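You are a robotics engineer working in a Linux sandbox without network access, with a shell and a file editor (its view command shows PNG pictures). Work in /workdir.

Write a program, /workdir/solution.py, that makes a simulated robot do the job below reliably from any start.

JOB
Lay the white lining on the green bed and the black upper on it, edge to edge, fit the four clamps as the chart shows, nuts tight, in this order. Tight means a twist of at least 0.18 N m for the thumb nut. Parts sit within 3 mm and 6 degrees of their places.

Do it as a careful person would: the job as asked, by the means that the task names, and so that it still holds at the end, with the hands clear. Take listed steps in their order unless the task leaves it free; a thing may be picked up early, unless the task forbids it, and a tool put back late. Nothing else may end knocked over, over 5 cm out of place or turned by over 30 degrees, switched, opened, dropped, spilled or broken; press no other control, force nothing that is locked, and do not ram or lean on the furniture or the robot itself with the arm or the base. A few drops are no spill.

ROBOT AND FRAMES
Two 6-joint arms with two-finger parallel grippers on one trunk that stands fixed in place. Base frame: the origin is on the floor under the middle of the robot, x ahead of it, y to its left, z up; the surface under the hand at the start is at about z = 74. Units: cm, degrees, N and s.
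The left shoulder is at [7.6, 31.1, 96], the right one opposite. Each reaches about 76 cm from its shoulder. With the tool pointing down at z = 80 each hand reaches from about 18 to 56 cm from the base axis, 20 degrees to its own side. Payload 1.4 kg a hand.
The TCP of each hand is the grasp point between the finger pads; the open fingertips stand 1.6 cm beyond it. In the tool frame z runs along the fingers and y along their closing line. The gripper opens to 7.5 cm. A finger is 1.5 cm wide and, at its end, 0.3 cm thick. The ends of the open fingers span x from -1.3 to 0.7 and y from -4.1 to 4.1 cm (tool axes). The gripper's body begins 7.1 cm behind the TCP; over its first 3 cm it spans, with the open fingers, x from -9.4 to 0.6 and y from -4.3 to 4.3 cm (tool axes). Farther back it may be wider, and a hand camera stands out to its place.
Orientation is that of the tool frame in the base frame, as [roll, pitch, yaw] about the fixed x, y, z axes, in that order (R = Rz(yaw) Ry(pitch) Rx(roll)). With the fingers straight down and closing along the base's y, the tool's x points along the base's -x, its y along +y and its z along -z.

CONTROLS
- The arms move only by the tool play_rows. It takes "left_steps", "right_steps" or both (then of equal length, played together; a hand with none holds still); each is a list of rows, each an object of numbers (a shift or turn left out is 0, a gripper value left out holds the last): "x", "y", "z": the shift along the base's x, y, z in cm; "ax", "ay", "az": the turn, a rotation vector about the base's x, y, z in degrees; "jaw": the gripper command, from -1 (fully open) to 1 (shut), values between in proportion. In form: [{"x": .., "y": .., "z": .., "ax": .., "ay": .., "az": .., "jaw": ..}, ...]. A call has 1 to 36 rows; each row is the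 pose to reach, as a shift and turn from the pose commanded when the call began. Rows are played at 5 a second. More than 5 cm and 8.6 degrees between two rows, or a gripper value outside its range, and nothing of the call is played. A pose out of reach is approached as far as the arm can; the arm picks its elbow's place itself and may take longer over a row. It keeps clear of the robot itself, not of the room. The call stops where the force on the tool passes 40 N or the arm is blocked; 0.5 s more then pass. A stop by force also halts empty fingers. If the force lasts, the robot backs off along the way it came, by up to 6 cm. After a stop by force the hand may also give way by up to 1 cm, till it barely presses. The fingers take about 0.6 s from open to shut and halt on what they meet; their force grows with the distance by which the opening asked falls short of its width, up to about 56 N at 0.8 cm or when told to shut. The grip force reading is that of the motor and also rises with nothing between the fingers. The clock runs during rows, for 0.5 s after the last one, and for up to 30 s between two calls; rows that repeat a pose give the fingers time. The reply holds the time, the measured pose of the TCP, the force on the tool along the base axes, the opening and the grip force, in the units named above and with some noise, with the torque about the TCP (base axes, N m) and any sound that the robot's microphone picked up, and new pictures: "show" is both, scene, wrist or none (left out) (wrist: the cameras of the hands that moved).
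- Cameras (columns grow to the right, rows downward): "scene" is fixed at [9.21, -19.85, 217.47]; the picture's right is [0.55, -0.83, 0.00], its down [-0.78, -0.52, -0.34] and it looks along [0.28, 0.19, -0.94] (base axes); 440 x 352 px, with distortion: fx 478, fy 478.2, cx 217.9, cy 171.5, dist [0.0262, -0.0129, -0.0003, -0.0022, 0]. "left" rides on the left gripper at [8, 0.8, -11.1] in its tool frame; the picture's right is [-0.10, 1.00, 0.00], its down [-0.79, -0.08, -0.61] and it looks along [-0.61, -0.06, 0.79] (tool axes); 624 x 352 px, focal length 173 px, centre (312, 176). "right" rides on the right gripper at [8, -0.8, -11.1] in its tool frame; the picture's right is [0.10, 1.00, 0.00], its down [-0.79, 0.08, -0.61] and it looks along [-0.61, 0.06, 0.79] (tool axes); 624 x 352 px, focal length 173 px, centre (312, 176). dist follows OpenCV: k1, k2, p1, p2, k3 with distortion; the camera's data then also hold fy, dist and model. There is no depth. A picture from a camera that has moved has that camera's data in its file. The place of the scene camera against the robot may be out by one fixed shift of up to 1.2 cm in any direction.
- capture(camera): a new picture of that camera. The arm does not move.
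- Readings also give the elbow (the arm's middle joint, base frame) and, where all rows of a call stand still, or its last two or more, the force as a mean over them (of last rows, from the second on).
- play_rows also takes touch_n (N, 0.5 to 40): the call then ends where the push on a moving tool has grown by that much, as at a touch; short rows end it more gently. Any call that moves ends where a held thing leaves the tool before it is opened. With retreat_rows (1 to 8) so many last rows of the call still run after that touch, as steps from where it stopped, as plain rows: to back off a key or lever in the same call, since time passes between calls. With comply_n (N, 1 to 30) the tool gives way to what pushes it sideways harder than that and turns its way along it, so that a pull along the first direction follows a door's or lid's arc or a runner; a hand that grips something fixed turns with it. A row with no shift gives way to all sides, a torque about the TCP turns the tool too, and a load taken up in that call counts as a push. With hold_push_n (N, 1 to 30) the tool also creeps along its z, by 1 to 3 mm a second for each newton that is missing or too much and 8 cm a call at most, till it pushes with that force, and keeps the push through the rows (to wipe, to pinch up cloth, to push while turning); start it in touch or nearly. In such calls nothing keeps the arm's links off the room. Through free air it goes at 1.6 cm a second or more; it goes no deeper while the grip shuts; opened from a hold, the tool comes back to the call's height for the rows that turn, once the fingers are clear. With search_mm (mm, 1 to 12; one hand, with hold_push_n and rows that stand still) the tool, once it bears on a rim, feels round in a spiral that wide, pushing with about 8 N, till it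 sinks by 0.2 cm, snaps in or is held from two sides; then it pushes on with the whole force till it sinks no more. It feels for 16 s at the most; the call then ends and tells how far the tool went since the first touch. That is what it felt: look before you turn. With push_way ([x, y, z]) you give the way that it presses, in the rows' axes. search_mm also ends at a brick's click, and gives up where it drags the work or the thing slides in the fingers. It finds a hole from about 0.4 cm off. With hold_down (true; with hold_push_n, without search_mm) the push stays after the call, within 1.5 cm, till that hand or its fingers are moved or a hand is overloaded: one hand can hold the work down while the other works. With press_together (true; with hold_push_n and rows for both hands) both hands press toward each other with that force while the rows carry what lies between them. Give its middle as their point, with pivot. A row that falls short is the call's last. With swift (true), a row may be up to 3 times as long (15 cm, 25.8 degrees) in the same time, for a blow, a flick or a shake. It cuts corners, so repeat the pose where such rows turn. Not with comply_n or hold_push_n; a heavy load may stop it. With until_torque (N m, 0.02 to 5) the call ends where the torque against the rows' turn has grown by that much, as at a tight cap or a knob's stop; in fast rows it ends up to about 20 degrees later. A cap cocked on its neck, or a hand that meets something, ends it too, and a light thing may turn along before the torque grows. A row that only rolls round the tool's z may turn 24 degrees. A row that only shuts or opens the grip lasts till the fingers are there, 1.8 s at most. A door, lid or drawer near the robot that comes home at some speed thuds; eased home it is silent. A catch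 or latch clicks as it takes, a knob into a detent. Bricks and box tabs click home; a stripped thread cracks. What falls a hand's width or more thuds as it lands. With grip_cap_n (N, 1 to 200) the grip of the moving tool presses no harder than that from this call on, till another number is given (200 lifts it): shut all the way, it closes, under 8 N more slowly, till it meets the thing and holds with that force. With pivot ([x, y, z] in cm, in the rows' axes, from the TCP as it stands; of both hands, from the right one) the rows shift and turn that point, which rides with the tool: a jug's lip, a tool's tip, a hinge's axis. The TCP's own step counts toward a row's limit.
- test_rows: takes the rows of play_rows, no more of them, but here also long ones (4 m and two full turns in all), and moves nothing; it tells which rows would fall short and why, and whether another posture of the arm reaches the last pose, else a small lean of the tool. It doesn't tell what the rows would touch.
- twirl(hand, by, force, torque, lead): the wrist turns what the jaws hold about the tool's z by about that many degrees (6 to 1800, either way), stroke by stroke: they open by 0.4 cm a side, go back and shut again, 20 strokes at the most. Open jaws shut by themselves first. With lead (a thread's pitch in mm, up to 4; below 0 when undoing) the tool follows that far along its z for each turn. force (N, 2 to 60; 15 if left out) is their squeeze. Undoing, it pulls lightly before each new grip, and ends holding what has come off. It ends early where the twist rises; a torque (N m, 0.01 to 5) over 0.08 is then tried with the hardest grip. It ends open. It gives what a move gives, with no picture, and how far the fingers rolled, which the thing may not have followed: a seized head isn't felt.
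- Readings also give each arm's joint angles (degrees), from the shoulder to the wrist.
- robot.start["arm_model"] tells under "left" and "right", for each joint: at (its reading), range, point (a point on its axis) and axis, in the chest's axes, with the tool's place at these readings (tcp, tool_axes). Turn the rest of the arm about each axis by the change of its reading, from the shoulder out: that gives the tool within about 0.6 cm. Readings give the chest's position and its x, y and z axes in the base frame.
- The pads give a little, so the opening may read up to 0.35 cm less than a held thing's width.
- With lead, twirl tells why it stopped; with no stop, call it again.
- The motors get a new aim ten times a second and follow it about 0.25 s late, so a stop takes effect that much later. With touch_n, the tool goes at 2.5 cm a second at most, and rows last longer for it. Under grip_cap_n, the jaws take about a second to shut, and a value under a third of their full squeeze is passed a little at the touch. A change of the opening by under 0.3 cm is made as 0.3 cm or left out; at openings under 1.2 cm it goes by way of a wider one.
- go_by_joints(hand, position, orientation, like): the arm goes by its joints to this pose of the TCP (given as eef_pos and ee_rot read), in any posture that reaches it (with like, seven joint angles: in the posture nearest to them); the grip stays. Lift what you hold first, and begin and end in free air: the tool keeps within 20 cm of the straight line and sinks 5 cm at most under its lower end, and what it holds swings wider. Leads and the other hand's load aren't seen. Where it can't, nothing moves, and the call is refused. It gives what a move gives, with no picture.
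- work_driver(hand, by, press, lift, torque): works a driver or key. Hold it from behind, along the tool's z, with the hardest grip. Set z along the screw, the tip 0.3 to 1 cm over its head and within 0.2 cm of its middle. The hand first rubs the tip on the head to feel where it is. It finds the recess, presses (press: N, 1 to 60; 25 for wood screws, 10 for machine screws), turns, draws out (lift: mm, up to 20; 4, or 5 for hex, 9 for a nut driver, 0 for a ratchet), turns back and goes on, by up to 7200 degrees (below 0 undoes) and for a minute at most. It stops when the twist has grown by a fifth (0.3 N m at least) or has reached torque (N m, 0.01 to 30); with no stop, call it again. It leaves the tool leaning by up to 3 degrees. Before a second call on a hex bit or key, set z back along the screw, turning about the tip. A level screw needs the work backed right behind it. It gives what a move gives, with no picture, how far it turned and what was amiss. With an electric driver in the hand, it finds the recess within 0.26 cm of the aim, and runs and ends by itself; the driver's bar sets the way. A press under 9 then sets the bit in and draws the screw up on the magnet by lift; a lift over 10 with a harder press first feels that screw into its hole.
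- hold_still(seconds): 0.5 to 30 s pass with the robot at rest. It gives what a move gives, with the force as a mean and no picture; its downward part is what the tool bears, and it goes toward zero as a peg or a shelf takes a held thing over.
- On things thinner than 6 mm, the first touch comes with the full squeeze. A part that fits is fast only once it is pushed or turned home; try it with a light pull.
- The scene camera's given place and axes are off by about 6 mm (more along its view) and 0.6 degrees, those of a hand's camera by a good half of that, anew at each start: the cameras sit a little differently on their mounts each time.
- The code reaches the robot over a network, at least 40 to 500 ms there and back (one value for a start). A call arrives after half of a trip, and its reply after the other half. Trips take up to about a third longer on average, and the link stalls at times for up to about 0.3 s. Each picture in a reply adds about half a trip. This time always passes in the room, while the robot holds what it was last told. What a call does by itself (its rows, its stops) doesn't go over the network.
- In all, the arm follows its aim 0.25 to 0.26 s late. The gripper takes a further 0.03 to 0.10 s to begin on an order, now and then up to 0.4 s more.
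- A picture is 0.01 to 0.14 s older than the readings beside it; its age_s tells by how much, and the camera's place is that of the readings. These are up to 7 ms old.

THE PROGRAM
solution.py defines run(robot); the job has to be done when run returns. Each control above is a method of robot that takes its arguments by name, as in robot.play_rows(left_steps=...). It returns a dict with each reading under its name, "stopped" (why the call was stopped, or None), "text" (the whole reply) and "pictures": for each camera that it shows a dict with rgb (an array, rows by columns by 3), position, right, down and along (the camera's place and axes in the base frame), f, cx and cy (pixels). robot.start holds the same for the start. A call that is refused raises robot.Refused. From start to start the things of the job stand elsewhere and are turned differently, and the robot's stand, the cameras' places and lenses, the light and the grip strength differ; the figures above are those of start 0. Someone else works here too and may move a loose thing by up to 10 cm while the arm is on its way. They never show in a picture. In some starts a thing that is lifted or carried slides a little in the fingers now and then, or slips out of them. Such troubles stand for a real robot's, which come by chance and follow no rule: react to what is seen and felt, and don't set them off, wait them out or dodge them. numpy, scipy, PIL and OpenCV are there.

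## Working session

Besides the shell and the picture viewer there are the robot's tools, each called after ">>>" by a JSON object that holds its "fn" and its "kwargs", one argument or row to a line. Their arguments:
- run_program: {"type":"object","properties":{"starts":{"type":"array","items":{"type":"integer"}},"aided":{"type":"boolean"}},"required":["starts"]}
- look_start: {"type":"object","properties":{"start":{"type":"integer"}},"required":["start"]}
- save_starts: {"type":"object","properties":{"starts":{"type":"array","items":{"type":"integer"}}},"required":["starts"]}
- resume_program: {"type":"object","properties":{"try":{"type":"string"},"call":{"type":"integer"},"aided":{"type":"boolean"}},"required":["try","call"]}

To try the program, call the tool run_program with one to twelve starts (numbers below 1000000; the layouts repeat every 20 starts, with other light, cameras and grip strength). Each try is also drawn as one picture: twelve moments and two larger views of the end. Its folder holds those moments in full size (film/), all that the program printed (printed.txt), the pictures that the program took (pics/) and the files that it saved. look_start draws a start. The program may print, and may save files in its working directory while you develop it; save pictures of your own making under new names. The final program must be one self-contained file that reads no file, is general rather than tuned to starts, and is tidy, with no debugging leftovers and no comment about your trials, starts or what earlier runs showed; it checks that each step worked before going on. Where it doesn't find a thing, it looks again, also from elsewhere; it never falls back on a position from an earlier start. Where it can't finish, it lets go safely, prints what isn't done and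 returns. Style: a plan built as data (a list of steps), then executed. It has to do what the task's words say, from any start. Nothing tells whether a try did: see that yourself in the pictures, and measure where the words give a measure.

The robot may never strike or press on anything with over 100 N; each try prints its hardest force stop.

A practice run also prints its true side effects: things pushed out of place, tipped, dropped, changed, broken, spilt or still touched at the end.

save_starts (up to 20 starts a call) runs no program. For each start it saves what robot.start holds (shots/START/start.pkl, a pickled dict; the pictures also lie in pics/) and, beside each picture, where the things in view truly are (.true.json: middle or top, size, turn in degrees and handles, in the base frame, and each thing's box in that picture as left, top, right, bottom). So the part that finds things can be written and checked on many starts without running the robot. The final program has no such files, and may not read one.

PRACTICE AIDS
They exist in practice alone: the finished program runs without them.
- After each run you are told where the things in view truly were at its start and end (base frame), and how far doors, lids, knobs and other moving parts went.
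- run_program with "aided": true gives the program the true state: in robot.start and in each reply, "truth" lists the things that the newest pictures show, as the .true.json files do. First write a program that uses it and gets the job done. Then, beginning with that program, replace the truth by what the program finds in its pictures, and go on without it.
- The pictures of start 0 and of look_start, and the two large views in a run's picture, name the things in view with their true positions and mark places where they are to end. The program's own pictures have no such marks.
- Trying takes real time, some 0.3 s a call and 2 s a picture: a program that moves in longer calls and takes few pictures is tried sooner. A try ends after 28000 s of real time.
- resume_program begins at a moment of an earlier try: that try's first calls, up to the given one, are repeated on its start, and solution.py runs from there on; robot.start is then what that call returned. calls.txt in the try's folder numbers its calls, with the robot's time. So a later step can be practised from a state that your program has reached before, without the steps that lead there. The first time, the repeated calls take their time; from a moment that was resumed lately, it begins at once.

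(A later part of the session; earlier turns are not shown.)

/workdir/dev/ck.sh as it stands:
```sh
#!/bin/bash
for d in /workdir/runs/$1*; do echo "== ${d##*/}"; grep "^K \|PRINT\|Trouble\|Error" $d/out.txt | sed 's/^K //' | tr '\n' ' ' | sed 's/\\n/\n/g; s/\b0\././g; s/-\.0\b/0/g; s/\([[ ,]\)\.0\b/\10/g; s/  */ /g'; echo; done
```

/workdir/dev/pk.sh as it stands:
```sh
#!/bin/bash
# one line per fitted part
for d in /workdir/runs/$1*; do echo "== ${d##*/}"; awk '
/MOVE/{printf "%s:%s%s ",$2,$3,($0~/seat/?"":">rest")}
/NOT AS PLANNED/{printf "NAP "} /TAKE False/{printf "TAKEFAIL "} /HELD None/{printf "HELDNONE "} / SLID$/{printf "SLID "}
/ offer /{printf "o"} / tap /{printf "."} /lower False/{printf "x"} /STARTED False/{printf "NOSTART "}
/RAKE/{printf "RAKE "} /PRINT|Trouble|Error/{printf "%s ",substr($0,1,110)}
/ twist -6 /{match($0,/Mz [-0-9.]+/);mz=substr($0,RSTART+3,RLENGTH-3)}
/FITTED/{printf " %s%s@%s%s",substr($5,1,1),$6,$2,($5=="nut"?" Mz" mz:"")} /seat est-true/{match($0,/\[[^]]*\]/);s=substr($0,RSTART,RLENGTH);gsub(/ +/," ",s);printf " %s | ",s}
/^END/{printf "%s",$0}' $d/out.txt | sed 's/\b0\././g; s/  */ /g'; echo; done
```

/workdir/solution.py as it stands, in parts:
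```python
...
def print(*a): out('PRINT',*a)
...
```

>>> {"fn": "run_program", "kwargs": {
  "starts": [101,105,106,107,108,110,111],
  "aided": true
}}

```text
start 101: the program ran to its end; ended at 1238 s after 469 calls; force stops 1, the hardest at 40 N; side effects: none; picture: runs/068_start101/film.png
truly, at the start (base frame, cm): junior lining middle [30.2, 31.0, 74.1], its own corners [[38.5, 20.1, 74.1], [38.5, 41.9, 74.1], [20.4, 35.8, 74.1], [20.4, 26.2, 74.1]], 100% lying open; junior upper middle [30.2, -32.0, 74.2], its own corners [[38.5, -42.9, 74.2], [38.5, -21.1, 74.2], [20.4, -27.2, 74.2], [20.4, -36.8, 74.2]], 100% lying open; finger clamp middle [63.4, 26.4, 74.8], turned -21.0 degrees; finger clamp middle [52.5, 20.3, 74.8], turned 63.0 degrees; finger clamp middle [51.6, 8.0, 74.8], turned -14.0 degrees; finger clamp middle [45.0, 29.9, 74.8], turned -57.0 degrees; thumb nut middle [41.8, -21.5, 74.7], turned 72.0 degrees; thumb nut middle [51.4, -5.9, 74.7], turned -49.0 degrees; thumb nut middle [43.7, -37.9, 74.7], turned 90.0 degrees; thumb nut middle [54.7, -39.3, 74.7], turned -81.0 degrees; chart middle [67.0, -1.8, 87.3], turned -92.0 degrees; left insole middle [29.3, -53.7, 75.2], turned -90.0 degrees
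truly, at the end (base frame, cm): junior lining middle [33.9, -0.6, 75.2], its own corners [[42.2, -11.2, 75.2], [42.2, 10.3, 75.2], [24.3, 3.9, 75.3], [24.2, -5.2, 75.2]], 100% lying open; junior upper middle [33.4, -0.5, 75.5], its own corners [[41.8, -11.3, 75.4], [41.4, 10.7, 75.5], [23.6, 4.0, 75.5], [23.8, -5.3, 75.4]], 100% lying open; finger clamp middle [23.9, -8.6, 75.6], turned -128.0 degrees; finger clamp middle [35.7, 11.0, 75.6], turned 101.0 degrees; finger clamp middle [23.8, 7.6, 75.6], turned 127.0 degrees; finger clamp middle [35.8, -12.0, 75.6], turned -101.0 degrees; thumb nut middle [35.8, 10.9, 77.1], turned -149.0 degrees; thumb nut middle [35.8, -11.9, 77.1], turned -69.0 degrees; thumb nut middle [23.9, 7.5, 77.1], turned 148.0 degrees; thumb nut middle [23.9, -8.5, 77.1], turned -96.0 degrees; left insole middle [29.3, -53.7, 75.2], turned -90.0 degrees; insole rest middle [29.3, -53.7, 74.5], turned -90.0 degrees; left midsole middle [29.3, -63.5, 74.7], turned -90.0 degrees; side pad middle [44.5, -53.5, 74.4], turned -90.0 degrees; ball pad middle [44.5, -59.0, 74.4], turned -90.0 degrees; heel cushion middle [44.5, -65.0, 74.4], turned -90.0 degrees

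start 105: the program ran to its end; ended at 1009 s after 365 calls; force stops 0; side effects: none; picture: runs/068_start105/film.png
truly, at the start (base frame, cm): junior lining middle [30.2, 31.0, 74.1], its own corners [[38.5, 20.1, 74.1], [38.5, 41.9, 74.1], [20.4, 35.8, 74.1], [20.4, 26.2, 74.1]], 100% lying open; junior upper middle [30.2, -32.0, 74.2], its own corners [[38.5, -42.9, 74.2], [38.5, -21.1, 74.2], [20.4, -27.2, 74.2], [20.4, -36.8, 74.2]], 100% lying open; finger clamp middle [47.4, 28.2, 74.8], turned -158.0 degrees; finger clamp middle [60.1, 33.9, 74.8], turned -39.0 degrees; finger clamp middle [50.2, 11.6, 74.8], turned 162.0 degrees; finger clamp middle [51.6, 35.3, 74.8], turned -139.0 degrees; thumb nut middle [46.7, -6.4, 74.7], turned 44.0 degrees; thumb nut middle [50.3, -41.6, 74.7], turned -121.0 degrees; thumb nut middle [48.7, -30.0, 74.7], turned -43.0 degrees; thumb nut middle [50.4, -24.4, 74.7], turned 163.0 degrees; chart middle [66.7, -1.3, 87.3], turned -86.0 degrees; left insole middle [29.3, -53.7, 75.2], turned -90.0 degrees; side pad middle [44.5, -53.5, 74.4], turned -90.0 degrees
truly, at the end (base frame, cm): junior lining middle [33.7, -0.4, 75.2], its own corners [[41.8, -11.3, 75.2], [42.1, 10.5, 75.2], [24.1, 4.2, 75.2], [24.0, -5.0, 75.2]], 100% lying open; junior upper middle [33.7, -0.2, 75.5], its own corners [[41.9, -11.2, 75.5], [42.1, 10.7, 75.5], [24.0, 4.6, 75.4], [24.0, -4.8, 75.5]], 100% lying open; finger clamp middle [23.8, 7.6, 75.6], turned 128.0 degrees; finger clamp middle [35.8, -11.9, 75.6], turned -101.0 degrees; finger clamp middle [35.7, 11.0, 75.6], turned 101.0 degrees; finger clamp middle [23.8, -8.5, 75.6], turned -126.0 degrees; thumb nut middle [35.8, 10.9, 77.1], turned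 46.0 degrees; thumb nut middle [23.9, -8.5, 77.1], turned -89.0 degrees; thumb nut middle [23.9, 7.5, 77.1], turned -28.0 degrees; thumb nut middle [35.8, -11.9, 77.1], turned -156.0 degrees; left insole middle [29.3, -53.7, 75.2], turned -90.0 degrees; side pad middle [44.5, -53.5, 74.4], turned -90.0 degrees; left midsole middle [29.3, -63.5, 74.7], turned -90.0 degrees; ball pad middle [44.5, -59.0, 74.4], turned -90.0 degrees; shank middle [50.7, -59.0, 75.2], turned 0.0 degrees; heel cushion middle [44.5, -65.0, 74.4], turned -90.0 degrees

start 106: the program ran to its end; ended at 1218 s after 507 calls; force stops 0; side effects: none; picture: runs/068_start106/film.png
truly, at the start (base frame, cm): junior lining middle [35.2, 31.0, 74.1], its own corners [[43.5, 20.1, 74.1], [43.5, 41.9, 74.1], [25.4, 35.8, 74.1], [25.4, 26.2, 74.1]], 100% lying open; junior upper middle [35.2, -32.0, 74.2], its own corners [[43.5, -42.9, 74.2], [43.5, -21.1, 74.2], [25.4, -27.2, 74.2], [25.4, -36.8, 74.2]], 100% lying open; finger clamp middle [54.3, 26.6, 74.8], turned 153.0 degrees; finger clamp middle [56.5, 4.0, 74.8], turned 73.0 degrees; finger clamp middle [48.0, 29.6, 74.8], turned -98.0 degrees; finger clamp middle [58.1, 13.2, 74.8], turned 94.0 degrees; thumb nut middle [62.1, -36.5, 74.7], turned -95.0 degrees; thumb nut middle [54.3, -10.9, 74.7], turned -20.0 degrees; thumb nut middle [58.5, -28.2, 74.7], turned 129.0 degrees; thumb nut middle [53.5, -28.3, 74.7], turned -175.0 degrees; left insole middle [34.3, -53.7, 75.2], turned -90.0 degrees; left midsole middle [34.3, -63.5, 74.7], turned -90.0 degrees; side pad middle [49.5, -53.5, 74.4], turned -90.0 degrees; ball pad middle [49.5, -59.0, 74.4], turned -90.0 degrees; left outsole middle [34.3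, -74.0, 74.5], turned -90.0 degrees; heel cushion middle [49.5, -65.0, 74.4], turned -90.0 degrees
truly, at the end (base frame, cm): junior lining middle [38.6, -0.5, 75.2], its own corners [[47.1, -11.2, 75.2], [46.9, 10.4, 75.2], [28.8, 4.1, 75.2], [29.0, -5.3, 75.2]], 100% lying open; junior upper middle [38.8, -0.5, 75.5], its own corners [[47.2, -11.3, 75.5], [46.8, 10.6, 75.5], [29.0, 4.0, 75.5], [29.1, -5.4, 75.5]], 100% lying open; finger clamp middle [28.8, 7.7, 75.6], turned 128.0 degrees; finger clamp middle [28.9, -8.5, 75.6], turned -128.0 degrees; finger clamp middle [40.8, -11.9, 75.6], turned -101.0 degrees; finger clamp middle [40.7, 11.0, 75.6], turned 100.0 degrees; thumb nut middle [28.9, -8.5, 77.1], turned 3.0 degrees; thumb nut middle [40.8, 10.9, 77.1], turned -172.0 degrees; thumb nut middle [28.9, 7.5, 77.1], turned -106.0 degrees; thumb nut middle [40.8, -11.9, 77.1], turned 29.0 degrees; left insole middle [34.3, -53.7, 75.2], turned -90.0 degrees; left midsole middle [34.3, -63.5, 74.7], turned -90.0 degrees; side pad middle [49.5, -53.5, 74.4], turned -90.0 degrees; ball pad middle [49.5, -59.0, 74.4], turned -90.0 degrees; heel cushion middle [49.5, -65.0, 74.4], turned -90.0 degrees; left outsole middle [34.3, -74.0, 74.5], turned -90.0 degrees

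start 107: the program ran to its end; ended at 1130 s after 461 calls; force stops 0; side effects: none; picture: runs/068_start107/film.png
truly, at the start (base frame, cm): junior lining middle [35.2, 26.0, 74.1], its own corners [[43.5, 15.1, 74.1], [43.5, 36.9, 74.1], [25.4, 30.8, 74.1], [25.4, 21.2, 74.1]], 100% lying open; junior upper middle [35.2, -37.0, 74.2], its own corners [[43.5, -47.9, 74.2], [43.5, -26.1, 74.2], [25.4, -32.2, 74.2], [25.4, -41.8, 74.2]], 100% lying open; finger clamp middle [49.7, 18.2, 74.8], turned -6.0 degrees; finger clamp middle [55.3, 12.1, 74.8], turned 151.0 degrees; finger clamp middle [53.5, 28.5, 74.8], turned 158.0 degrees; finger clamp middle [55.9, -10.2, 74.8], turned -102.0 degrees; thumb nut middle [70.8, -33.3, 74.7], turned -28.0 degrees; thumb nut middle [55.9, -37.7, 74.7], turned -115.0 degrees; thumb nut middle [47.4, -46.4, 74.7], turned 154.0 degrees; thumb nut middle [56.7, -20.7, 74.7], turned 149.0 degrees; chart middle [70.4, -5.5, 87.3], turned -90.0 degrees; left insole middle [34.3, -58.7, 75.2], turned -90.0 degrees
truly, at the end (base frame, cm): junior lining middle [38.6, -5.6, 75.2], its own corners [[46.8, -16.4, 75.2], [47.0, 5.1, 75.2], [28.9, -0.9, 75.2], [28.8, -10.3, 75.2]], 100% lying open; junior upper middle [38.7, -5.5, 75.5], its own corners [[46.7, -16.4, 75.4], [47.2, 5.3, 75.6], [29.1, -0.6, 75.4], [28.9, -10.0, 75.5]], 100% lying open; finger clamp middle [28.9, -13.6, 75.6], turned -129.0 degrees; finger clamp middle [40.7, 6.0, 75.6], turned 101.0 degrees; finger clamp middle [28.9, 2.6, 75.6], turned 128.0 degrees; finger clamp middle [40.7, -17.0, 75.6], turned -101.0 degrees; thumb nut middle [28.9, 2.5, 77.1], turned 43.0 degrees; thumb nut middle [56.7, -42.5, 75.2], turned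 70.0 degrees; thumb nut middle [40.8, 5.9, 77.1], turned -98.0 degrees; thumb nut middle [40.8, -16.9, 77.1], turned 138.0 degrees; side pad middle [49.5, -58.5, 74.4], turned -90.0 degrees; shank rest middle [55.7, -64.0, 74.5], turned -90.0 degrees; ball pad middle [49.5, -64.0, 74.4], turned -90.0 degrees; left insole middle [34.3, -58.7, 75.2], turned -90.0 degrees; insole rest middle [34.3, -58.7, 74.5], turned -90.0 degrees; heel cushion middle [49.5, -70.0, 74.4], turned -90.0 degrees

start 108: the program ran to its end; ended at 1394 s after 563 calls; force stops 0; side effects: none; picture: runs/068_start108/film.png
truly, at the start (base frame, cm): junior lining middle [30.2, 21.0, 74.1], its own corners [[38.5, 10.1, 74.1], [38.5, 31.9, 74.1], [20.4, 25.8, 74.1], [20.4, 16.2, 74.1]], 100% lying open; junior upper middle [30.2, -42.0, 74.2], its own corners [[38.5, -52.9, 74.2], [38.5, -31.1, 74.2], [20.4, -37.2, 74.2], [20.4, -46.8, 74.2]], 100% lying open; finger clamp middle [49.1, 12.5, 74.8], turned -64.0 degrees; finger clamp middle [41.6, 10.3, 74.8], turned -83.0 degrees; finger clamp middle [46.8, 24.3, 74.8], turned -72.0 degrees; finger clamp middle [52.4, 0.7, 74.8], turned 100.0 degrees; thumb nut middle [55.9, -41.1, 74.7], turned 1.0 degrees; thumb nut middle [45.5, -54.0, 74.7], turned -179.0 degrees; thumb nut middle [52.0, -28.5, 74.7], turned -19.0 degrees; thumb nut middle [49.3, -43.6, 74.7], turned 54.0 degrees; left insole middle [29.3, -63.7, 75.2], turned -90.0 degrees; left midsole middle [29.3, -73.5, 74.7], turned -90.0 degrees; heel cushion middle [44.5, -75.0, 74.4], turned -90.0 degrees; shank middle [50.7, -69.0, 75.2], turned 0.0 degrees; shank rest middle [50.7, -69.0, 74.5], turned -90.0 degrees; left outsole middle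 [29.3, -84.0, 74.5], turned -90.0 degrees
truly, at the end (base frame, cm): junior lining middle [33.8, -10.6, 75.2], its own corners [[42.3, -21.2, 75.2], [42.0, 0.5, 75.2], [24.1, -6.2, 75.2], [24.2, -15.5, 75.2]], 100% lying open; junior upper middle [33.3, -10.5, 75.5], its own corners [[41.4, -21.6, 75.4], [41.7, 0.3, 75.5], [23.6, -5.7, 75.3], [23.5, -15.0, 75.4]], 100% lying open; finger clamp middle [23.9, -18.6, 75.6], turned -127.0 degrees; finger clamp middle [35.7, -22.0, 75.6], turned -101.0 degrees; finger clamp middle [35.7, 1.0, 75.6], turned 100.0 degrees; finger clamp middle [23.8, -2.4, 75.6], turned 127.0 degrees; thumb nut middle [35.8, -21.9, 77.1], turned -162.0 degrees; thumb nut middle [23.9, -2.5, 77.1], turned -123.0 degrees; thumb nut middle [35.8, 0.9, 77.1], turned -64.0 degrees; thumb nut middle [23.9, -18.5, 77.1], turned 70.0 degrees; left insole middle [29.3, -63.7, 75.2], turned -90.0 degrees; side pad middle [44.5, -63.5, 74.4], turned -90.0 degrees; left midsole middle [29.3, -73.5, 74.7], turned -90.0 degrees; ball pad middle [44.5, -69.0, 74.4], turned -90.0 degrees; shank middle [50.7, -69.0, 75.2], turned 0.0 degrees; shank rest middle [50.7, -69.0, 74.5], turned -90.0 degrees

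start 110: the program ran to its end; ended at 1121 s after 487 calls; force stops 0; side effects: none; picture: runs/068_start110/film.png
truly, at the start (base frame, cm): junior lining middle [30.2, 36.0, 74.1], its own corners [[38.5, 25.1, 74.1], [38.5, 46.9, 74.1], [20.4, 40.8, 74.1], [20.4, 31.2, 74.1]], 100% lying open; junior upper middle [30.2, -27.0, 74.2], its own corners [[38.5, -37.9, 74.2], [38.5, -16.1, 74.2], [20.4, -22.2, 74.2], [20.4, -31.8, 74.2]], 100% lying open; finger clamp middle [46.5, 26.7, 74.8], turned -66.0 degrees; finger clamp middle [43.1, 36.8, 74.8], turned 57.0 degrees; finger clamp middle [49.2, 15.7, 74.8], turned -101.0 degrees; finger clamp middle [52.1, 42.2, 74.8], turned -160.0 degrees; thumb nut middle [49.4, 1.6, 74.7], turned 31.0 degrees; thumb nut middle [52.0, -27.0, 74.7], turned -54.0 degrees; thumb nut middle [57.1, -22.0, 74.7], turned -66.0 degrees; thumb nut middle [48.9, -45.3, 74.7], turned 131.0 degrees; chart middle [63.6, 4.6, 87.3], turned -93.0 degrees
truly, at the end (base frame, cm): junior lining middle [33.6, 4.6, 75.2], its own corners [[41.9, -6.1, 75.2], [42.0, 15.4, 75.2], [24.0, 9.0, 75.2], [23.9, -0.2, 75.2]], 100% lying open; junior upper middle [33.8, 4.6, 75.5], its own corners [[42.1, -6.4, 75.5], [42.1, 15.5, 75.5], [24.1, 9.2, 75.4], [24.1, -0.1, 75.5]], 100% lying open; finger clamp middle [35.7, -6.9, 75.6], turned -101.0 degrees; finger clamp middle [23.9, -3.6, 75.6], turned -128.0 degrees; finger clamp middle [35.7, 16.0, 75.6], turned 101.0 degrees; finger clamp middle [23.8, 12.6, 75.6], turned 127.0 degrees; thumb nut middle [35.8, 15.9, 77.1], turned -136.0 degrees; thumb nut middle [35.8, -6.9, 77.1], turned 98.0 degrees; thumb nut middle [23.9, -3.5, 77.1], turned -15.0 degrees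; thumb nut middle [23.9, 12.5, 77.1], turned -38.0 degrees; left insole middle [29.3, -48.7, 75.2], turned -90.0 degrees; left midsole middle [29.3, -58.5, 74.7], turned -90.0 degrees; side pad middle [44.5, -48.5, 74.4], turned -90.0 degrees; ball pad middle [44.5, -54.0, 74.4], turned -90.0 degrees; heel cushion middle [44.5, -60.0, 74.4], turned -90.0 degrees; left outsole middle [29.3, -69.0, 74.5], turned -90.0 degrees

start 111: the program ran to its end; ended at 1293 s after 517 calls; force stops 0; side effects: none; picture: runs/068_start111/film.png
truly, at the start (base frame, cm): junior lining middle [30.2, 21.0, 74.1], its own corners [[38.5, 10.1, 74.1], [38.5, 31.9, 74.1], [20.4, 25.8, 74.1], [20.4, 16.2, 74.1]], 100% lying open; junior upper middle [30.2, -42.0, 74.2], its own corners [[38.5, -52.9, 74.2], [38.5, -31.1, 74.2], [20.4, -37.2, 74.2], [20.4, -46.8, 74.2]], 100% lying open; finger clamp middle [46.5, 25.4, 74.8], turned -145.0 degrees; finger clamp middle [42.3, 17.3, 74.8], turned -80.0 degrees; finger clamp middle [49.7, -3.5, 74.8], turned -23.0 degrees; finger clamp middle [49.2, -24.7, 74.8], turned 28.0 degrees; thumb nut middle [48.4, -44.4, 74.7], turned -97.0 degrees; thumb nut middle [51.9, -12.2, 74.7], turned -108.0 degrees; thumb nut middle [48.7, -49.4, 74.7], turned -66.0 degrees; thumb nut middle [46.9, -36.8, 74.7], turned 70.0 degrees; left insole middle [29.3, -63.7, 75.2], turned -90.0 degrees; chart middle [66.6, -7.7, 87.3], turned -93.0 degrees; side pad middle [44.5, -63.5, 74.4], turned -90.0 degrees
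truly, at the end (base frame, cm): junior lining middle [33.7, -10.6, 75.2], its own corners [[41.9, -21.4, 75.2], [42.0, 0.3, 75.2], [24.0, -5.9, 75.2], [23.9, -15.3, 75.2]], 100% lying open; junior upper middle [33.5, -10.4, 75.5], its own corners [[41.6, -21.5, 75.5], [41.8, 0.6, 75.5], [24.0, -5.6, 75.4], [23.7, -14.9, 75.5]], 100% lying open; finger clamp middle [23.9, -2.5, 75.6], turned 126.0 degrees; finger clamp middle [23.9, -18.6, 75.6], turned -129.0 degrees; finger clamp middle [35.8, -22.0, 75.6], turned -103.0 degrees; finger clamp middle [35.8, 0.9, 75.6], turned 101.0 degrees; thumb nut middle [35.8, -21.9, 77.1], turned -56.0 degrees; thumb nut middle [35.8, 0.9, 77.1], turned -163.0 degrees; thumb nut middle [23.9, -2.5, 77.1], turned 149.0 degrees; thumb nut middle [23.9, -18.5, 77.1], turned 148.0 degrees; left insole middle [29.3, -63.7, 75.2], turned -90.0 degrees; insole rest middle [29.3, -63.7, 74.5], turned -90.0 degrees; side pad middle [44.5, -63.5, 74.4], turned -90.0 degrees; left midsole middle [29.3, -73.5, 74.7], turned -90.0 degrees; ball pad middle [44.5, -69.0, 74.4], turned -90.0 degrees; shank middle [50.7, -69.0, 75.2], turned 0.0 degrees
```

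```bash
cd /workdir && dev/ck.sh 068 | sed 's/ \[c[^]]*\]//g; s/ s[-.0-9]*//g; s/ x-6.0//g; s/ b0.00//g; s/ L\[[^]]*\] U\[off\]//' && dev/pk.sh 068 | sed 's/ \[[^]]*\]//g'
```

```text
== 068_start101
l-pinchl p6 g0.22 T(1.58 -1.18 4.6) t5! BACK l-pinchl p5 g0.29 T(.97 -.44 -9.4) t-9 B(.21 .05 2.6) t-6 LAID I(.21 .35 .5) SMOOTH I(.21 -.70 4.5) SLIDE I(.00 -.12 .7) @93 t222 w374 
 u-pinchr p9 g4.00 FAIL u-pinchr x-5.8 p11 g0.36 T(.55 -.51 -17.0) t-17! BACK u-pinchr p10 g0.40 T(1.03 -.24 -.9) t-1 B(.03 -.04 1.9) t1 B(.08 -.02 .7) t1 LAID I(-.62 .14 .4) SMOOTH I(-.53 .11 .6) SLIDE I(-.30 .04 .9) PRINT The upper may be more than 3 mm from its place. @184 t423 w789 L[c0.2,-.1 .2,.2 .2,-.1 .4,-.4 .3,.1 top0.5] U[c-.3,0 -.2,.1 -.6,.3 -.3,-.3 -.1,0 top1.1] 
 
== 068_start105
l-pinchl p6 g0.26 T(.44 -.43 -7.5) t-8 B(.62 .09 2.2) t-5 B(-.07 .03 -2.2) t-7 LAID I(.03 .15 -3.1) SMOOTH I(-.07 -.75 .3) SLIDE I(-.05 -.00 0) @89 t196 w353 
 u-pinchr p9 g0.36 T(.72 .27 3.7) t4 B(.55 -.33 .2) t4 B(.01 .11 .2) t4 LAID I(.00 .03 .9) SMOOTH I(.04 .06 .5) @118 t274 w527 L[c0.0,.1 -.2,.1 .1,.1 .2,-.1 .1,.3 top0.3] U[c0.0,.3 -.1,.2 .1,.3 .1,.3 .1,.5 top0.7] 
 
== 068_start106
l-pinchl p6 g0.26 T(1.18 -.39 -14.9) t-15! BACK l-pinchl p5 g0.26 T(1.25 -.44 -12.3) t-12! BACK l-pinchl p7 g0.26 T(.53 -.40 -4.7) t-5 B(.75 -.05 2.6) t-2 B(-.09 .41 -3.9) t-6 B(.23 -.21 2.0) t-3 LAID I(.26 .10 .2) b0.19 SMOOTH I(.10 -.81 4.3) b0.11 l-pinchr p6 g0.26 B(1.82 .97 -9.3) t-9 B(-.70 -.49 7.2) t-0 B(-.01 .02 .2) t-1 LAID I(.36 -.52 3.7) b0.11 SMOOTH I(.24 -.25 1.6) SLIDE I(-.05 .03 .4) @168 t348 w683 
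 u-pinchr p9 g0.34 T(.23 1.53 16.3) t16! BACK u-pinchr p11 g0.38 T(.92 .42 6.5) t6 B(.30 -.34 -1.3) t5 B(-.02 -.06 .6) t5 LAID I(.07 -.04 1.4) SMOOTH I(.09 -.09 1.1) @213 t461 w941 L[c-.1,0 .1,.2 -.1,0 0,-.2 .1,0 top0.3] U[c0.1,0 .2,.1 -.2,.2 .1,-.3 .2,-.1 top0.9] 
 
== 068_start107
l-pinchl p6 g0.26 T(.36 .14 -8.2) t-8 B(1.29 -.12 .2) t-7 B(-.14 -.18 1.4) t-6 LAID I(-.05 .08 -.3) SMOOTH I(-.07 .71 -2.0) SLIDE I(.10 .02 -.4) @85 t169 w287 
 u-pinchr p9 g0.36 T(.34 1.73 15.9) t16! BACK u-pinchr p11 g0.36 T(1.26 .72 7.1) t7! BACK u-pinchr p10 g0.38 T(1.46 .23 9.3) t9! BACK u-pinchr p9 g0.36 T(1.18 .21 1.3) t1 B(.10 .08 -.2) t1 B(-.21 -.08 -.1) t1 B(.07 .01 .1) t1 LAID I(.23 -.05 .6) SMOOTH I(.22 .00 -.3) SLIDE I(.05 -.05 -.1) @193 t407 w796 L[c-.1,-.1 -.2,0 0,-.3 0,-.2 -.1,0 top0.3] U[c0.0,0 -.3,0 .1,-.1 .2,.1 0,.3 top0.8] 
 PRINT A nut haslipped out of the fingers. PRINT A nut haslipped out of the fingers. raise Trouble("no %s can be brought onto thistud" %elf.kind.name) <run_path>.Trouble: no nut can be brought onto thistud 
== 068_start108
l-pinchl p6 g0.24 T(.55 -.23 -8.2) t-8 B(1.19 -.37 .7) t-7 B(.08 -.24 -.3) t-7 LAID I(.01 .05 -2.6) SMOOTH I(.06 .46 -4.4) SLIDE I(.01 -.01 -.2) @76 t208 w373 
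 u-pinchr x-5.5 p9 g0.36 T(.23 -.71 -13.0) t-13! BACK u-pinchr p11 g0.40 T(.66 -.13 .4) t0 B(.19 -.14 -.4) t-0 B(.09 -.06 -.8) t-1 LAID I(-.59 .11 -1.3) b0.02 SMOOTH I(-.55 .05 -1.2) SLIDE I(-.46 .04 -1.2) SLIDE I(-.53 .03 -1.3) SLIDE I(-.51 .05 -1.5) SLIDE I(-.42 .03 -.9) PRINT The upper may be more than 3 mm from its place. @256 t502 w1020 L[c0.1,-.1 .3,.2 0,.1 .2,-.5 .3,-.2 top0.4] U[c-.4,0 -.6,-.2 -.3,-.1 -.2,0 -.4,.3 top0.9] 
 
== 068_start110
l-pinchl p6 g0.28 T(1.10 -.12 -12.2) t-12! BACK l-pinchl p5 g0.25 T(1.50 -.06 -11.9) t-12! BACK l-pinchl p7 g0.25 T(.71 -.35 -4.2) t-4 B(1.24 -.69 8.9) t5 B(-.77 1.22 -8.1) t-5 B(.77 -.94 7.8) t5 B(-.36 .42 -4.6) t-3 B(-.20 -.01 -1.9) t-3 LAID I(.07 -.22 .4) b0.16 SMOOTH I(.02 -.78 -1.5) SLIDE I(-.14 -.23 .6) SLIDE I(-.10 -.01 .9) @167 t301 w603 
 u-pinchr p9 g0.37 T(.65 1.04 9.3) t9! BACK u-pinchr p11 g0.37 T(.64 .61 2.9) t3 B(.66 -.61 .1) t3 B(.24 .11 .1) t3 B(-.36 .01 .2) t3 B(-.17 -.07 -.5) t2 B(.16 -.01 -.4) t2 LAID I(.14 .07 -.4) SMOOTH I(.14 .06 -.3) @224 t443 w939 L[c-.1,.1 -.1,.3 0,0 .1,-.3 0,.1 top0.3] U[c0.1,.1 .1,0 .1,.1 .2,-.1 .2,.2 top0.8] 
 
== 068_start111
l-pinchl x-5.8 p6 g4.01 FAIL l-pinchl x-5.2 p5 g4.01 FAIL l-pinchl p7 g0.27 T(.88 .11 -1.3) t-1 Bnone BACK OFFBED l-pinchl x-5.8 p6 g0.27 T(.75 -.20 -5.7) t-6 B(.71 .04 -3.3) t-8 B(-.13 -.26 1.8) t-6 LAID I(-.17 .19 -1.5) b0.19 SMOOTH I(-.18 .56 -1.8) SLIDE I(-.01 -.05 -.1) @140 t308 w532 
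 u-pinchr p9 g0.34 T(.44 1.36 15.0) t15! BACK u-pinchr x-5.0 p11 g0.41 T(.41 -.39 -.6) t-1 B(-.13 -.12 .7) t0 B(.12 -.03 -.4) t-0 B(-.14 .10 .4) t0 B(-.01 .17 0) t-0 B(.18 .01 -.1) t-0 B(-.11 .11 .1) t-0 LAID I(-.26 .08 .6) SMOOTH I(-.28 .07 .1) SLIDE I(-.26 .06 0) @236 t510 w998 L[c0.0,-.1 -.1,0 0,-.1 .1,-.2 0,0 top0.3] U[c-.2,.1 -.4,-.1 -.2,.2 .2,.1 -.2,.4 top1.1] 
 
== 068_start101
PRINT The upper may be more than 3 mm from its place. l:y-0p8 o. c2@t466 | l:y180p15 o.. c3@t498 | l:y180p15>rest l:y-0p0 o. c0@t567 | l:y180p30s15>rest r:y-0p0 o. c1@t631 | r:y-0p15 o..o.o. n2@t803 Mz0.51 | r:y-0p0 o. n3@t935 Mz0.51 | r:y-0p0 o.. n0@t1090 Mz0.49 | r:y-0p0 o. n1@t1233 Mz0.5 | END 469 t1238 w1861
== 068_start105
l:y-0p15 o. c2@t310 | l:y180p22 o. c3@t344 | l:y-0p0 o. c0@t377 | l:y-0p0 o. c1@t410 | l:y-0p15 o..... n2@t564 Mz0.52 | r:y-0p0 o. n3@t696 Mz0.49 | r:y-0p0 o.. n0@t859 Mz0.52 | r:y-0p8 o. n1@t1004 Mz0.56 | END 365 t1009 w1533
== 068_start106
l:y-0p22 o...... c2@t508 | l:y180p22 o.. c3@t538 | l:y-0p8 o. c0@t563 | l:y-0p30s15>rest l:y180p0 o. c1@t628 | r:y-0p22>rest l:y-0p0 o. n2@t789 Mz0.5 | r:y-0p8 NAP TAKEFAIL r:y-0p0 o... n3@t933 Mz0.53 | r:y-0p15 o.. n0@t1053 Mz0.49 | r:y-0p30>rest r:y-0p0 SLID NOSTART r:y-0p8 o. n1@t1214 Mz0.54 | END 507 t1218 w1993
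== 068_start107
l:y-0p22 o.. c2@t443 | r:y-0p22 NAP TAKEFAIL r:y-0p30 o. c3@t479 | l:y-0p8 SLID l:y-0p15 o....... c0@t549 | l:y-0p0 NAP TAKEFAIL l:y180p15 o... c1@t586 | r:y-0p15 o.. n2@t724 Mz0.61 | r:y-0p0 HELDNONE SLID NOSTART PRINT A nut has slipped out of the fingers. r:y-0p8 o. n3@t879 Mz0.54 | r:y-0p0 NAP TAKEFAIL r:y-0p44>rest PRINT A nut has slipped out of the fingers. r:y-0p8 NAP TAKEFAIL r:y-0p44>rest l:y-0p0 o. n0@t1061 Mz0.49 | RAKE RAKE r:y-0p0 NAP TAKEFAIL RAKE r:y-0p8 NAP TAKEFAIL RAKE r:y-0p15 NAP TAKEFAIL RAKE r:y-0p0 NAP TAKEFAIL RAKE r:y-0p8 NAP TAKEFAIL RAKE raise Trouble("no %s can be brought onto this stud" % self.kind.name) <run_path>.Trouble: no nut can be brought onto this stud END 461 t1130 w1759
== 068_start108
PRINT The upper may be more than 3 mm from its place. l:y-0p8 o. c2@t552 | r:y-0p22 o. c3@t593 | r:y180p30 HELDNONE l:y-0p8 o.... c0@t666 | l:y180p30 HELDNONE SLID r:y-0p0 o. c1@t737 | r:y-0p0 SLID NOSTART l:y-0p0 o. n2@t922 Mz0.52 | r:y-0p0 o..o.. n3@t1093 Mz0.54 | r:y-0p0 NAP TAKEFAIL r:y-0p8 o.. n0@t1249 Mz0.52 | r:y-0p0 o. n1@t1389 Mz0.49 | END 563 t1393 w2261
== 068_start110
l:y-0p8 o.. c2@t485 | l:y180p8 o.. c3@t511 | l:y-0p0 o. c0@t541 | l:y180p30 o.... c1@t582 | l:y-0p0 o. n2@t700 Mz0.49 | r:y-0p0 NAP TAKEFAIL r:y-0p8 o. n3@t827 Mz0.49 | r:y-0p8 o.. n0@t969 Mz0.49 | r:y-0p-20>rest r:y-0p8 o.. n1@t1117 Mz0.65 | END 487 t1121 w1879
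== 068_start111
r:y180p15 o...... c2@t558 | r:y180p8 o. c3@t593 | l:y-0p8 o...xx c0@t640 | l:y180p30 o. c1@t670 | r:y-0p0 SLID NOSTART l:y-0p0 o... n2@t861 Mz0.57 | r:y-0p0 o. n3@t1000 Mz0.56 | r:y-0p0 o. n0@t1156 Mz0.35 | r:y-0p0 o. n1@t1289 Mz0.51 | END 517 t1293 w2078
```

```bash
cd /workdir && for s in 101 108 111 105 106; do echo "== $s"; sed -n '/DONE.*lay the lining/,/DONE.*lay the upper/p' runs/068_start$s/out.txt | grep "look\|TRUE upper\|K LAID" | grep -B2 -A2 "K LAID" | sed 's/| cam.*//; s/ M \[[^]]*\]//; s/  */ /g; s/\b0\././g' | cut -c1-150; done
```

```text
== 101
138 t359 w655 look r [-4.7 .38 80.31] yaw 88.7 tilt [24.72 -.7 ] F [ . -1.6 1.9] gap .4 22.6 
 TRUE upper [[-.2, -.3], [-.5, .6], [3.6, -.4], [2.0, 1.7]] [75.4 75.4 77.5 77.4] top 80.1 open .96 c [.5 .1]
K LAID
141 t367 w671 look r [ .92 -.86 86.01] yaw 15.2 tilt [-.02 -.6 ] F [-5.3 -4. -.8] gap 7.49 .0 
 TRUE upper [[-.6, .1], [-.9, .4], [-.6, -.3], [-.4, .3]] [75.4 75.4 75.7 75.4] top 76.5 open 1.0 c [-.6 .1]
== 108
110 t313 w591 look r [-4.63 .43 80.5 ] yaw 89.0 tilt [24.7 -.53] F [.4 .5 2.6] gap .36 21.3 
 TRUE upper [[-.4, -.4], [-.0, .1], [3.6, -.4], [2.0, 1.9]] [75.4 75.5 77.5 77.4] top 80.2 open .96 c [ .5 -. ]
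K LAID
113 t321 w608 look r [ 1.01 -.9 85.95] yaw 15.3 tilt [ .49 -.31] F [-4.3 -2.1 . ] gap 7.44 .1 
 TRUE upper [[-.9, -.3], [-.4, -.0], [-.4, -.0], [-.5, .5]] [75.4 75.5 75.4 75.5] top 76.3 open 1.0 c [-.5 -. ]
== 111
189 t451 w869 look r [-3.3 .44 80.42] yaw 89.4 tilt [24.38 -.48] F [1.4 . 2.2] gap .41 21.2 
 TRUE upper [[-.7, -.5], [-.4, .7], [5.4, -.1], [2.7, 2.4]] [75.5 75.5 78. 76.7] top 80.9 open .91 c [.7 .2]
K LAID
192 t459 w885 look r [ .97 -.89 85.86] yaw 15.0 tilt [ .39 -.31] F [-3.7 -1.9 -.4] gap 7.51 .2 
 TRUE upper [[-.5, -.1], [-.4, .4], [.3, -.2], [-.2, .6]] [75.5 75.5 75.5 76.1] top 76.5 open 1.0 c [-.3 .2]
== 105
106 t251 w484 look r [-5.05 .68 80.33] yaw 85.7 tilt [24.43 -2.18] F [ .2 -1.4 1.2] gap .36 21.5 
 TRUE upper [[-.2, .1], [-.1, .2], [3.5, -.4], [1.7, 1.6]] [75.5 75.5 77.2 77.4] top 79.9 open .98 c [.4 .2]
K LAID
109 t259 w500 look r [ 1.07 -.83 85.9 ] yaw 15.1 tilt [ .45 -.42] F [-4.9 -4.3 -.3] gap 7.47 .0 
 TRUE upper [[-.1, -.0], [-.0, .3], [.1, .1], [.1, .5]] [75.5 75.5 75.4 75.5] top 76.1 open 1.0 c [. .2]
== 106
203 t442 w897 look r [-4.94 .56 80.31] yaw 84.9 tilt [24.57 -2.5 ] F [-.5 -.6 1.9] gap .38 22.7 
 TRUE upper [[-.2, -.1], [-.5, .5], [3.9, -.5], [1.8, 1.8]] [75.5 75.4 77.6 77.1] top 80.2 open .97 c [.4 .1]
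K LAID
206 t450 w914 look r [ .84 -.99 85.64] yaw 14.9 tilt [ .08 -.26] F [-5.1 -3. -1.3] gap 7.5 .0 
 TRUE upper [[.1, -.0], [-.4, .4], [.1, -.5], [.2, .1]] [75.5 75.5 75.5 75.7] top 76.4 open 1.0 c [ . -.]
```

```bash
cd /workdir && cat > dev/r1.py <<'EOF'
import numpy as np,os
OWN=np.array([(9.3,-10.9),(9.3,10.9),(-8.8,4.8),(-8.8,-4.8)])
def run(robot):
    def tell(tag,r):
        for t in r['truth']:
            if 'upper' in t['name']:
                c=np.array(t['own_corners']);print(tag,'gap',r['right_finger_gap'],'c',t['centre'][:2],'wings',c[:2,:2].mean(0).round(2),'toe',c[2:].ravel().tolist(),'top',t['top_z'])
    def rows(gap,zs=(0,0,0)): return robot.play_rows(right_steps=[dict(z=z,jaw=1-2*gap/7.5) for z in zs],show='wrist')
    tell('start',robot.start)
    tell('1.5',rows(1.5))
    tell('2.7',rows(2.7))
    tell('4',rows(4))
    tell('up',rows(4,(1,2,3,3)))
EOF
cp dev/r1.py solution.py
```

```text
(no output)
```

>>> {"fn": "resume_program", "kwargs": {
  "try": "068_start108",
  "call": 110,
  "aided": true
}}

```text
start 108: the program ran to its end; ended at 321 s after 4 calls; force stops 0; side effects: none; picture: runs/069_start108/film.png
truly, at the start (base frame, cm): junior lining middle [30.2, 21.0, 74.1], its own corners [[38.5, 10.1, 74.1], [38.5, 31.9, 74.1], [20.4, 25.8, 74.1], [20.4, 16.2, 74.1]], 100% lying open; junior upper middle [30.2, -42.0, 74.2], its own corners [[38.5, -52.9, 74.2], [38.5, -31.1, 74.2], [20.4, -37.2, 74.2], [20.4, -46.8, 74.2]], 100% lying open; finger clamp middle [49.1, 12.5, 74.8], turned -64.0 degrees; finger clamp middle [41.6, 10.3, 74.8], turned -83.0 degrees; finger clamp middle [46.8, 24.3, 74.8], turned -72.0 degrees; finger clamp middle [52.4, 0.7, 74.8], turned 100.0 degrees; thumb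 nut middle [55.9, -41.1, 74.7], turned 1.0 degrees; thumb nut middle [45.5, -54.0, 74.7], turned -179.0 degrees; thumb nut middle [52.0, -28.5, 74.7], turned -19.0 degrees; thumb nut middle [49.3, -43.6, 74.7], turned 54.0 degrees; left insole middle [29.3, -63.7, 75.2], turned -90.0 degrees; left midsole middle [29.3, -73.5, 74.7], turned -90.0 degrees; heel cushion middle [44.5, -75.0, 74.4], turned -90.0 degrees; shank middle [50.7, -69.0, 75.2], turned 0.0 degrees; shank rest middle [50.7, -69.0, 74.5], turned -90.0 degrees; left outsole middle [29.3, -84.0, 74.5], turned -90.0 degrees
truly, at the end (base frame, cm): junior lining middle [33.7, -10.5, 75.2], its own corners [[42.0, -21.2, 75.2], [41.9, 0.5, 75.2], [24.0, -6.1, 75.2], [24.1, -15.3, 75.2]], 100% lying open; junior upper middle [33.8, -10.5, 75.5], its own corners [[41.8, -21.7, 75.4], [42.2, 0.4, 75.5], [24.2, -5.8, 75.6], [24.1, -14.8, 75.6]], 100% lying open; finger clamp middle [49.1, 12.5, 74.8], turned -64.0 degrees; finger clamp middle [41.6, 10.3, 74.8], turned -83.0 degrees; finger clamp middle [46.8, 24.3, 74.8], turned -72.0 degrees; finger clamp middle [52.4, 0.7, 74.8], turned 100.0 degrees; thumb nut middle [55.9, -41.1, 74.7], turned 1.0 degrees; thumb nut middle [45.5, -54.0, 74.7], turned -179.0 degrees; thumb nut middle [52.0, -28.5, 74.7], turned -19.0 degrees; thumb nut middle [49.3, -43.6, 74.7], turned 54.0 degrees; chart middle [66.7, -12.1, 87.3], turned -92.0 degrees
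start gap 0.36 c [34.2, -10.5] wings [ 41.8  -10.65] toe [27.5, -6.1, 77.5, 25.9, -13.4, 77.4] top 80.2
1.5 gap 1.48 c [34.2, -10.5] wings [ 41.9  -10.65] toe [25.9, -6.2, 78.2, 25.4, -13.9, 78.1] top 79.9
2.7 gap 2.68 c [34.2, -10.5] wings [ 41.95 -10.6 ] toe [25.6, -6.0, 78.6, 25.0, -14.1, 77.8] top 79.5
4 gap 4.0 c [33.8, -10.5] wings [ 42.   -10.65] toe [24.2, -5.8, 75.6, 24.1, -14.8, 75.6] top 76.4
up gap 4.0 c [33.8, -10.5] wings [ 42.   -10.65] toe [24.2, -5.8, 75.6, 24.1, -14.8, 75.6] top 76.4
```

>>> {"fn": "resume_program", "kwargs": {
  "try": "068_start101",
  "call": 138,
  "aided": true
}}

```text
start 101: the program ran to its end; ended at 367 s after 4 calls; force stops 0; side effects: none; picture: runs/070_start101/film.png
truly, at the start (base frame, cm): junior lining middle [30.2, 31.0, 74.1], its own corners [[38.5, 20.1, 74.1], [38.5, 41.9, 74.1], [20.4, 35.8, 74.1], [20.4, 26.2, 74.1]], 100% lying open; junior upper middle [30.2, -32.0, 74.2], its own corners [[38.5, -42.9, 74.2], [38.5, -21.1, 74.2], [20.4, -27.2, 74.2], [20.4, -36.8, 74.2]], 100% lying open; finger clamp middle [63.4, 26.4, 74.8], turned -21.0 degrees; finger clamp middle [52.5, 20.3, 74.8], turned 63.0 degrees; finger clamp middle [51.6, 8.0, 74.8], turned -14.0 degrees; finger clamp middle [45.0, 29.9, 74.8], turned -57.0 degrees; thumb nut middle [41.8, -21.5, 74.7], turned 72.0 degrees; thumb nut middle [51.4, -5.9, 74.7], turned -49.0 degrees; thumb nut middle [43.7, -37.9, 74.7], turned 90.0 degrees; thumb nut middle [54.7, -39.3, 74.7], turned -81.0 degrees; chart middle [67.0, -1.8, 87.3], turned -92.0 degrees; left insole middle [29.3, -53.7, 75.2], turned -90.0 degrees
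truly, at the end (base frame, cm): junior lining middle [33.7, -0.5, 75.2], its own corners [[41.9, -11.2, 75.2], [42.0, 10.3, 75.2], [24.1, 4.0, 75.5], [24.0, -5.0, 75.2]], 100% lying open; junior upper middle [33.8, -0.4, 75.6], its own corners [[42.0, -11.5, 75.4], [41.8, 10.8, 75.4], [24.1, 4.0, 75.9], [24.2, -4.9, 75.5]], 100% lying open; finger clamp middle [63.4, 26.4, 74.8], turned -21.0 degrees; finger clamp middle [52.5, 20.3, 74.8], turned 63.0 degrees; finger clamp middle [51.6, 8.0, 74.8], turned -14.0 degrees; finger clamp middle [45.0, 29.9, 74.8], turned -57.0 degrees; thumb nut middle [41.8, -21.5, 74.7], turned 72.0 degrees; thumb nut middle [51.4, -5.9, 74.7], turned -49.0 degrees; thumb nut middle [43.7, -37.9, 74.7], turned 90.0 degrees; thumb nut middle [54.7, -39.3, 74.7], turned -81.0 degrees; chart middle [67.0, -1.8, 87.3], turned -92.0 degrees
start gap 0.4 c [34.2, -0.4] wings [41.65 -0.35] toe [27.5, 3.9, 77.5, 25.9, -3.6, 77.4] top 80.1
1.5 gap 1.48 c [34.2, -0.4] wings [41.75 -0.35] toe [25.8, 3.7, 78.4, 25.5, -3.9, 77.5] top 79.8
2.7 gap 2.7 c [34.1, -0.4] wings [41.8  -0.35] toe [25.6, 3.9, 78.6, 25.1, -4.1, 77.4] top 79.5
4 gap 4.0 c [33.8, -0.4] wings [41.9  -0.35] toe [24.1, 4.0, 75.9, 24.2, -4.9, 75.5] top 76.5
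up gap 4.0 c [33.8, -0.4] wings [41.9  -0.35] toe [24.1, 4.0, 75.9, 24.2, -4.9, 75.5] top 76.5
```

```bash
cd /workdir; for d in $(ls -d runs/* | tail -2); do echo $d; cat $d/printed.txt; done
```

```text
runs/069_start108
start gap 0.36 c [34.2, -10.5] wings [ 41.8  -10.65] toe [27.5, -6.1, 77.5, 25.9, -13.4, 77.4] top 80.2
1.5 gap 1.48 c [34.2, -10.5] wings [ 41.9  -10.65] toe [25.9, -6.2, 78.2, 25.4, -13.9, 78.1] top 79.9
2.7 gap 2.68 c [34.2, -10.5] wings [ 41.95 -10.6 ] toe [25.6, -6.0, 78.6, 25.0, -14.1, 77.8] top 79.5
4 gap 4.0 c [33.8, -10.5] wings [ 42.   -10.65] toe [24.2, -5.8, 75.6, 24.1, -14.8, 75.6] top 76.4
up gap 4.0 c [33.8, -10.5] wings [ 42.   -10.65] toe [24.2, -5.8, 75.6, 24.1, -14.8, 75.6] top 76.4
runs/070_start101
start gap 0.4 c [34.2, -0.4] wings [41.65 -0.35] toe [27.5, 3.9, 77.5, 25.9, -3.6, 77.4] top 80.1
1.5 gap 1.48 c [34.2, -0.4] wings [41.75 -0.35] toe [25.8, 3.7, 78.4, 25.5, -3.9, 77.5] top 79.8
2.7 gap 2.7 c [34.1, -0.4] wings [41.8  -0.35] toe [25.6, 3.9, 78.6, 25.1, -4.1, 77.4] top 79.5
4 gap 4.0 c [33.8, -0.4] wings [41.9  -0.35] toe [24.1, 4.0, 75.9, 24.2, -4.9, 75.5] top 76.5
up gap 4.0 c [33.8, -0.4] wings [41.9  -0.35] toe [24.1, 4.0, 75.9, 24.2, -4.9, 75.5] top 76.5
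```

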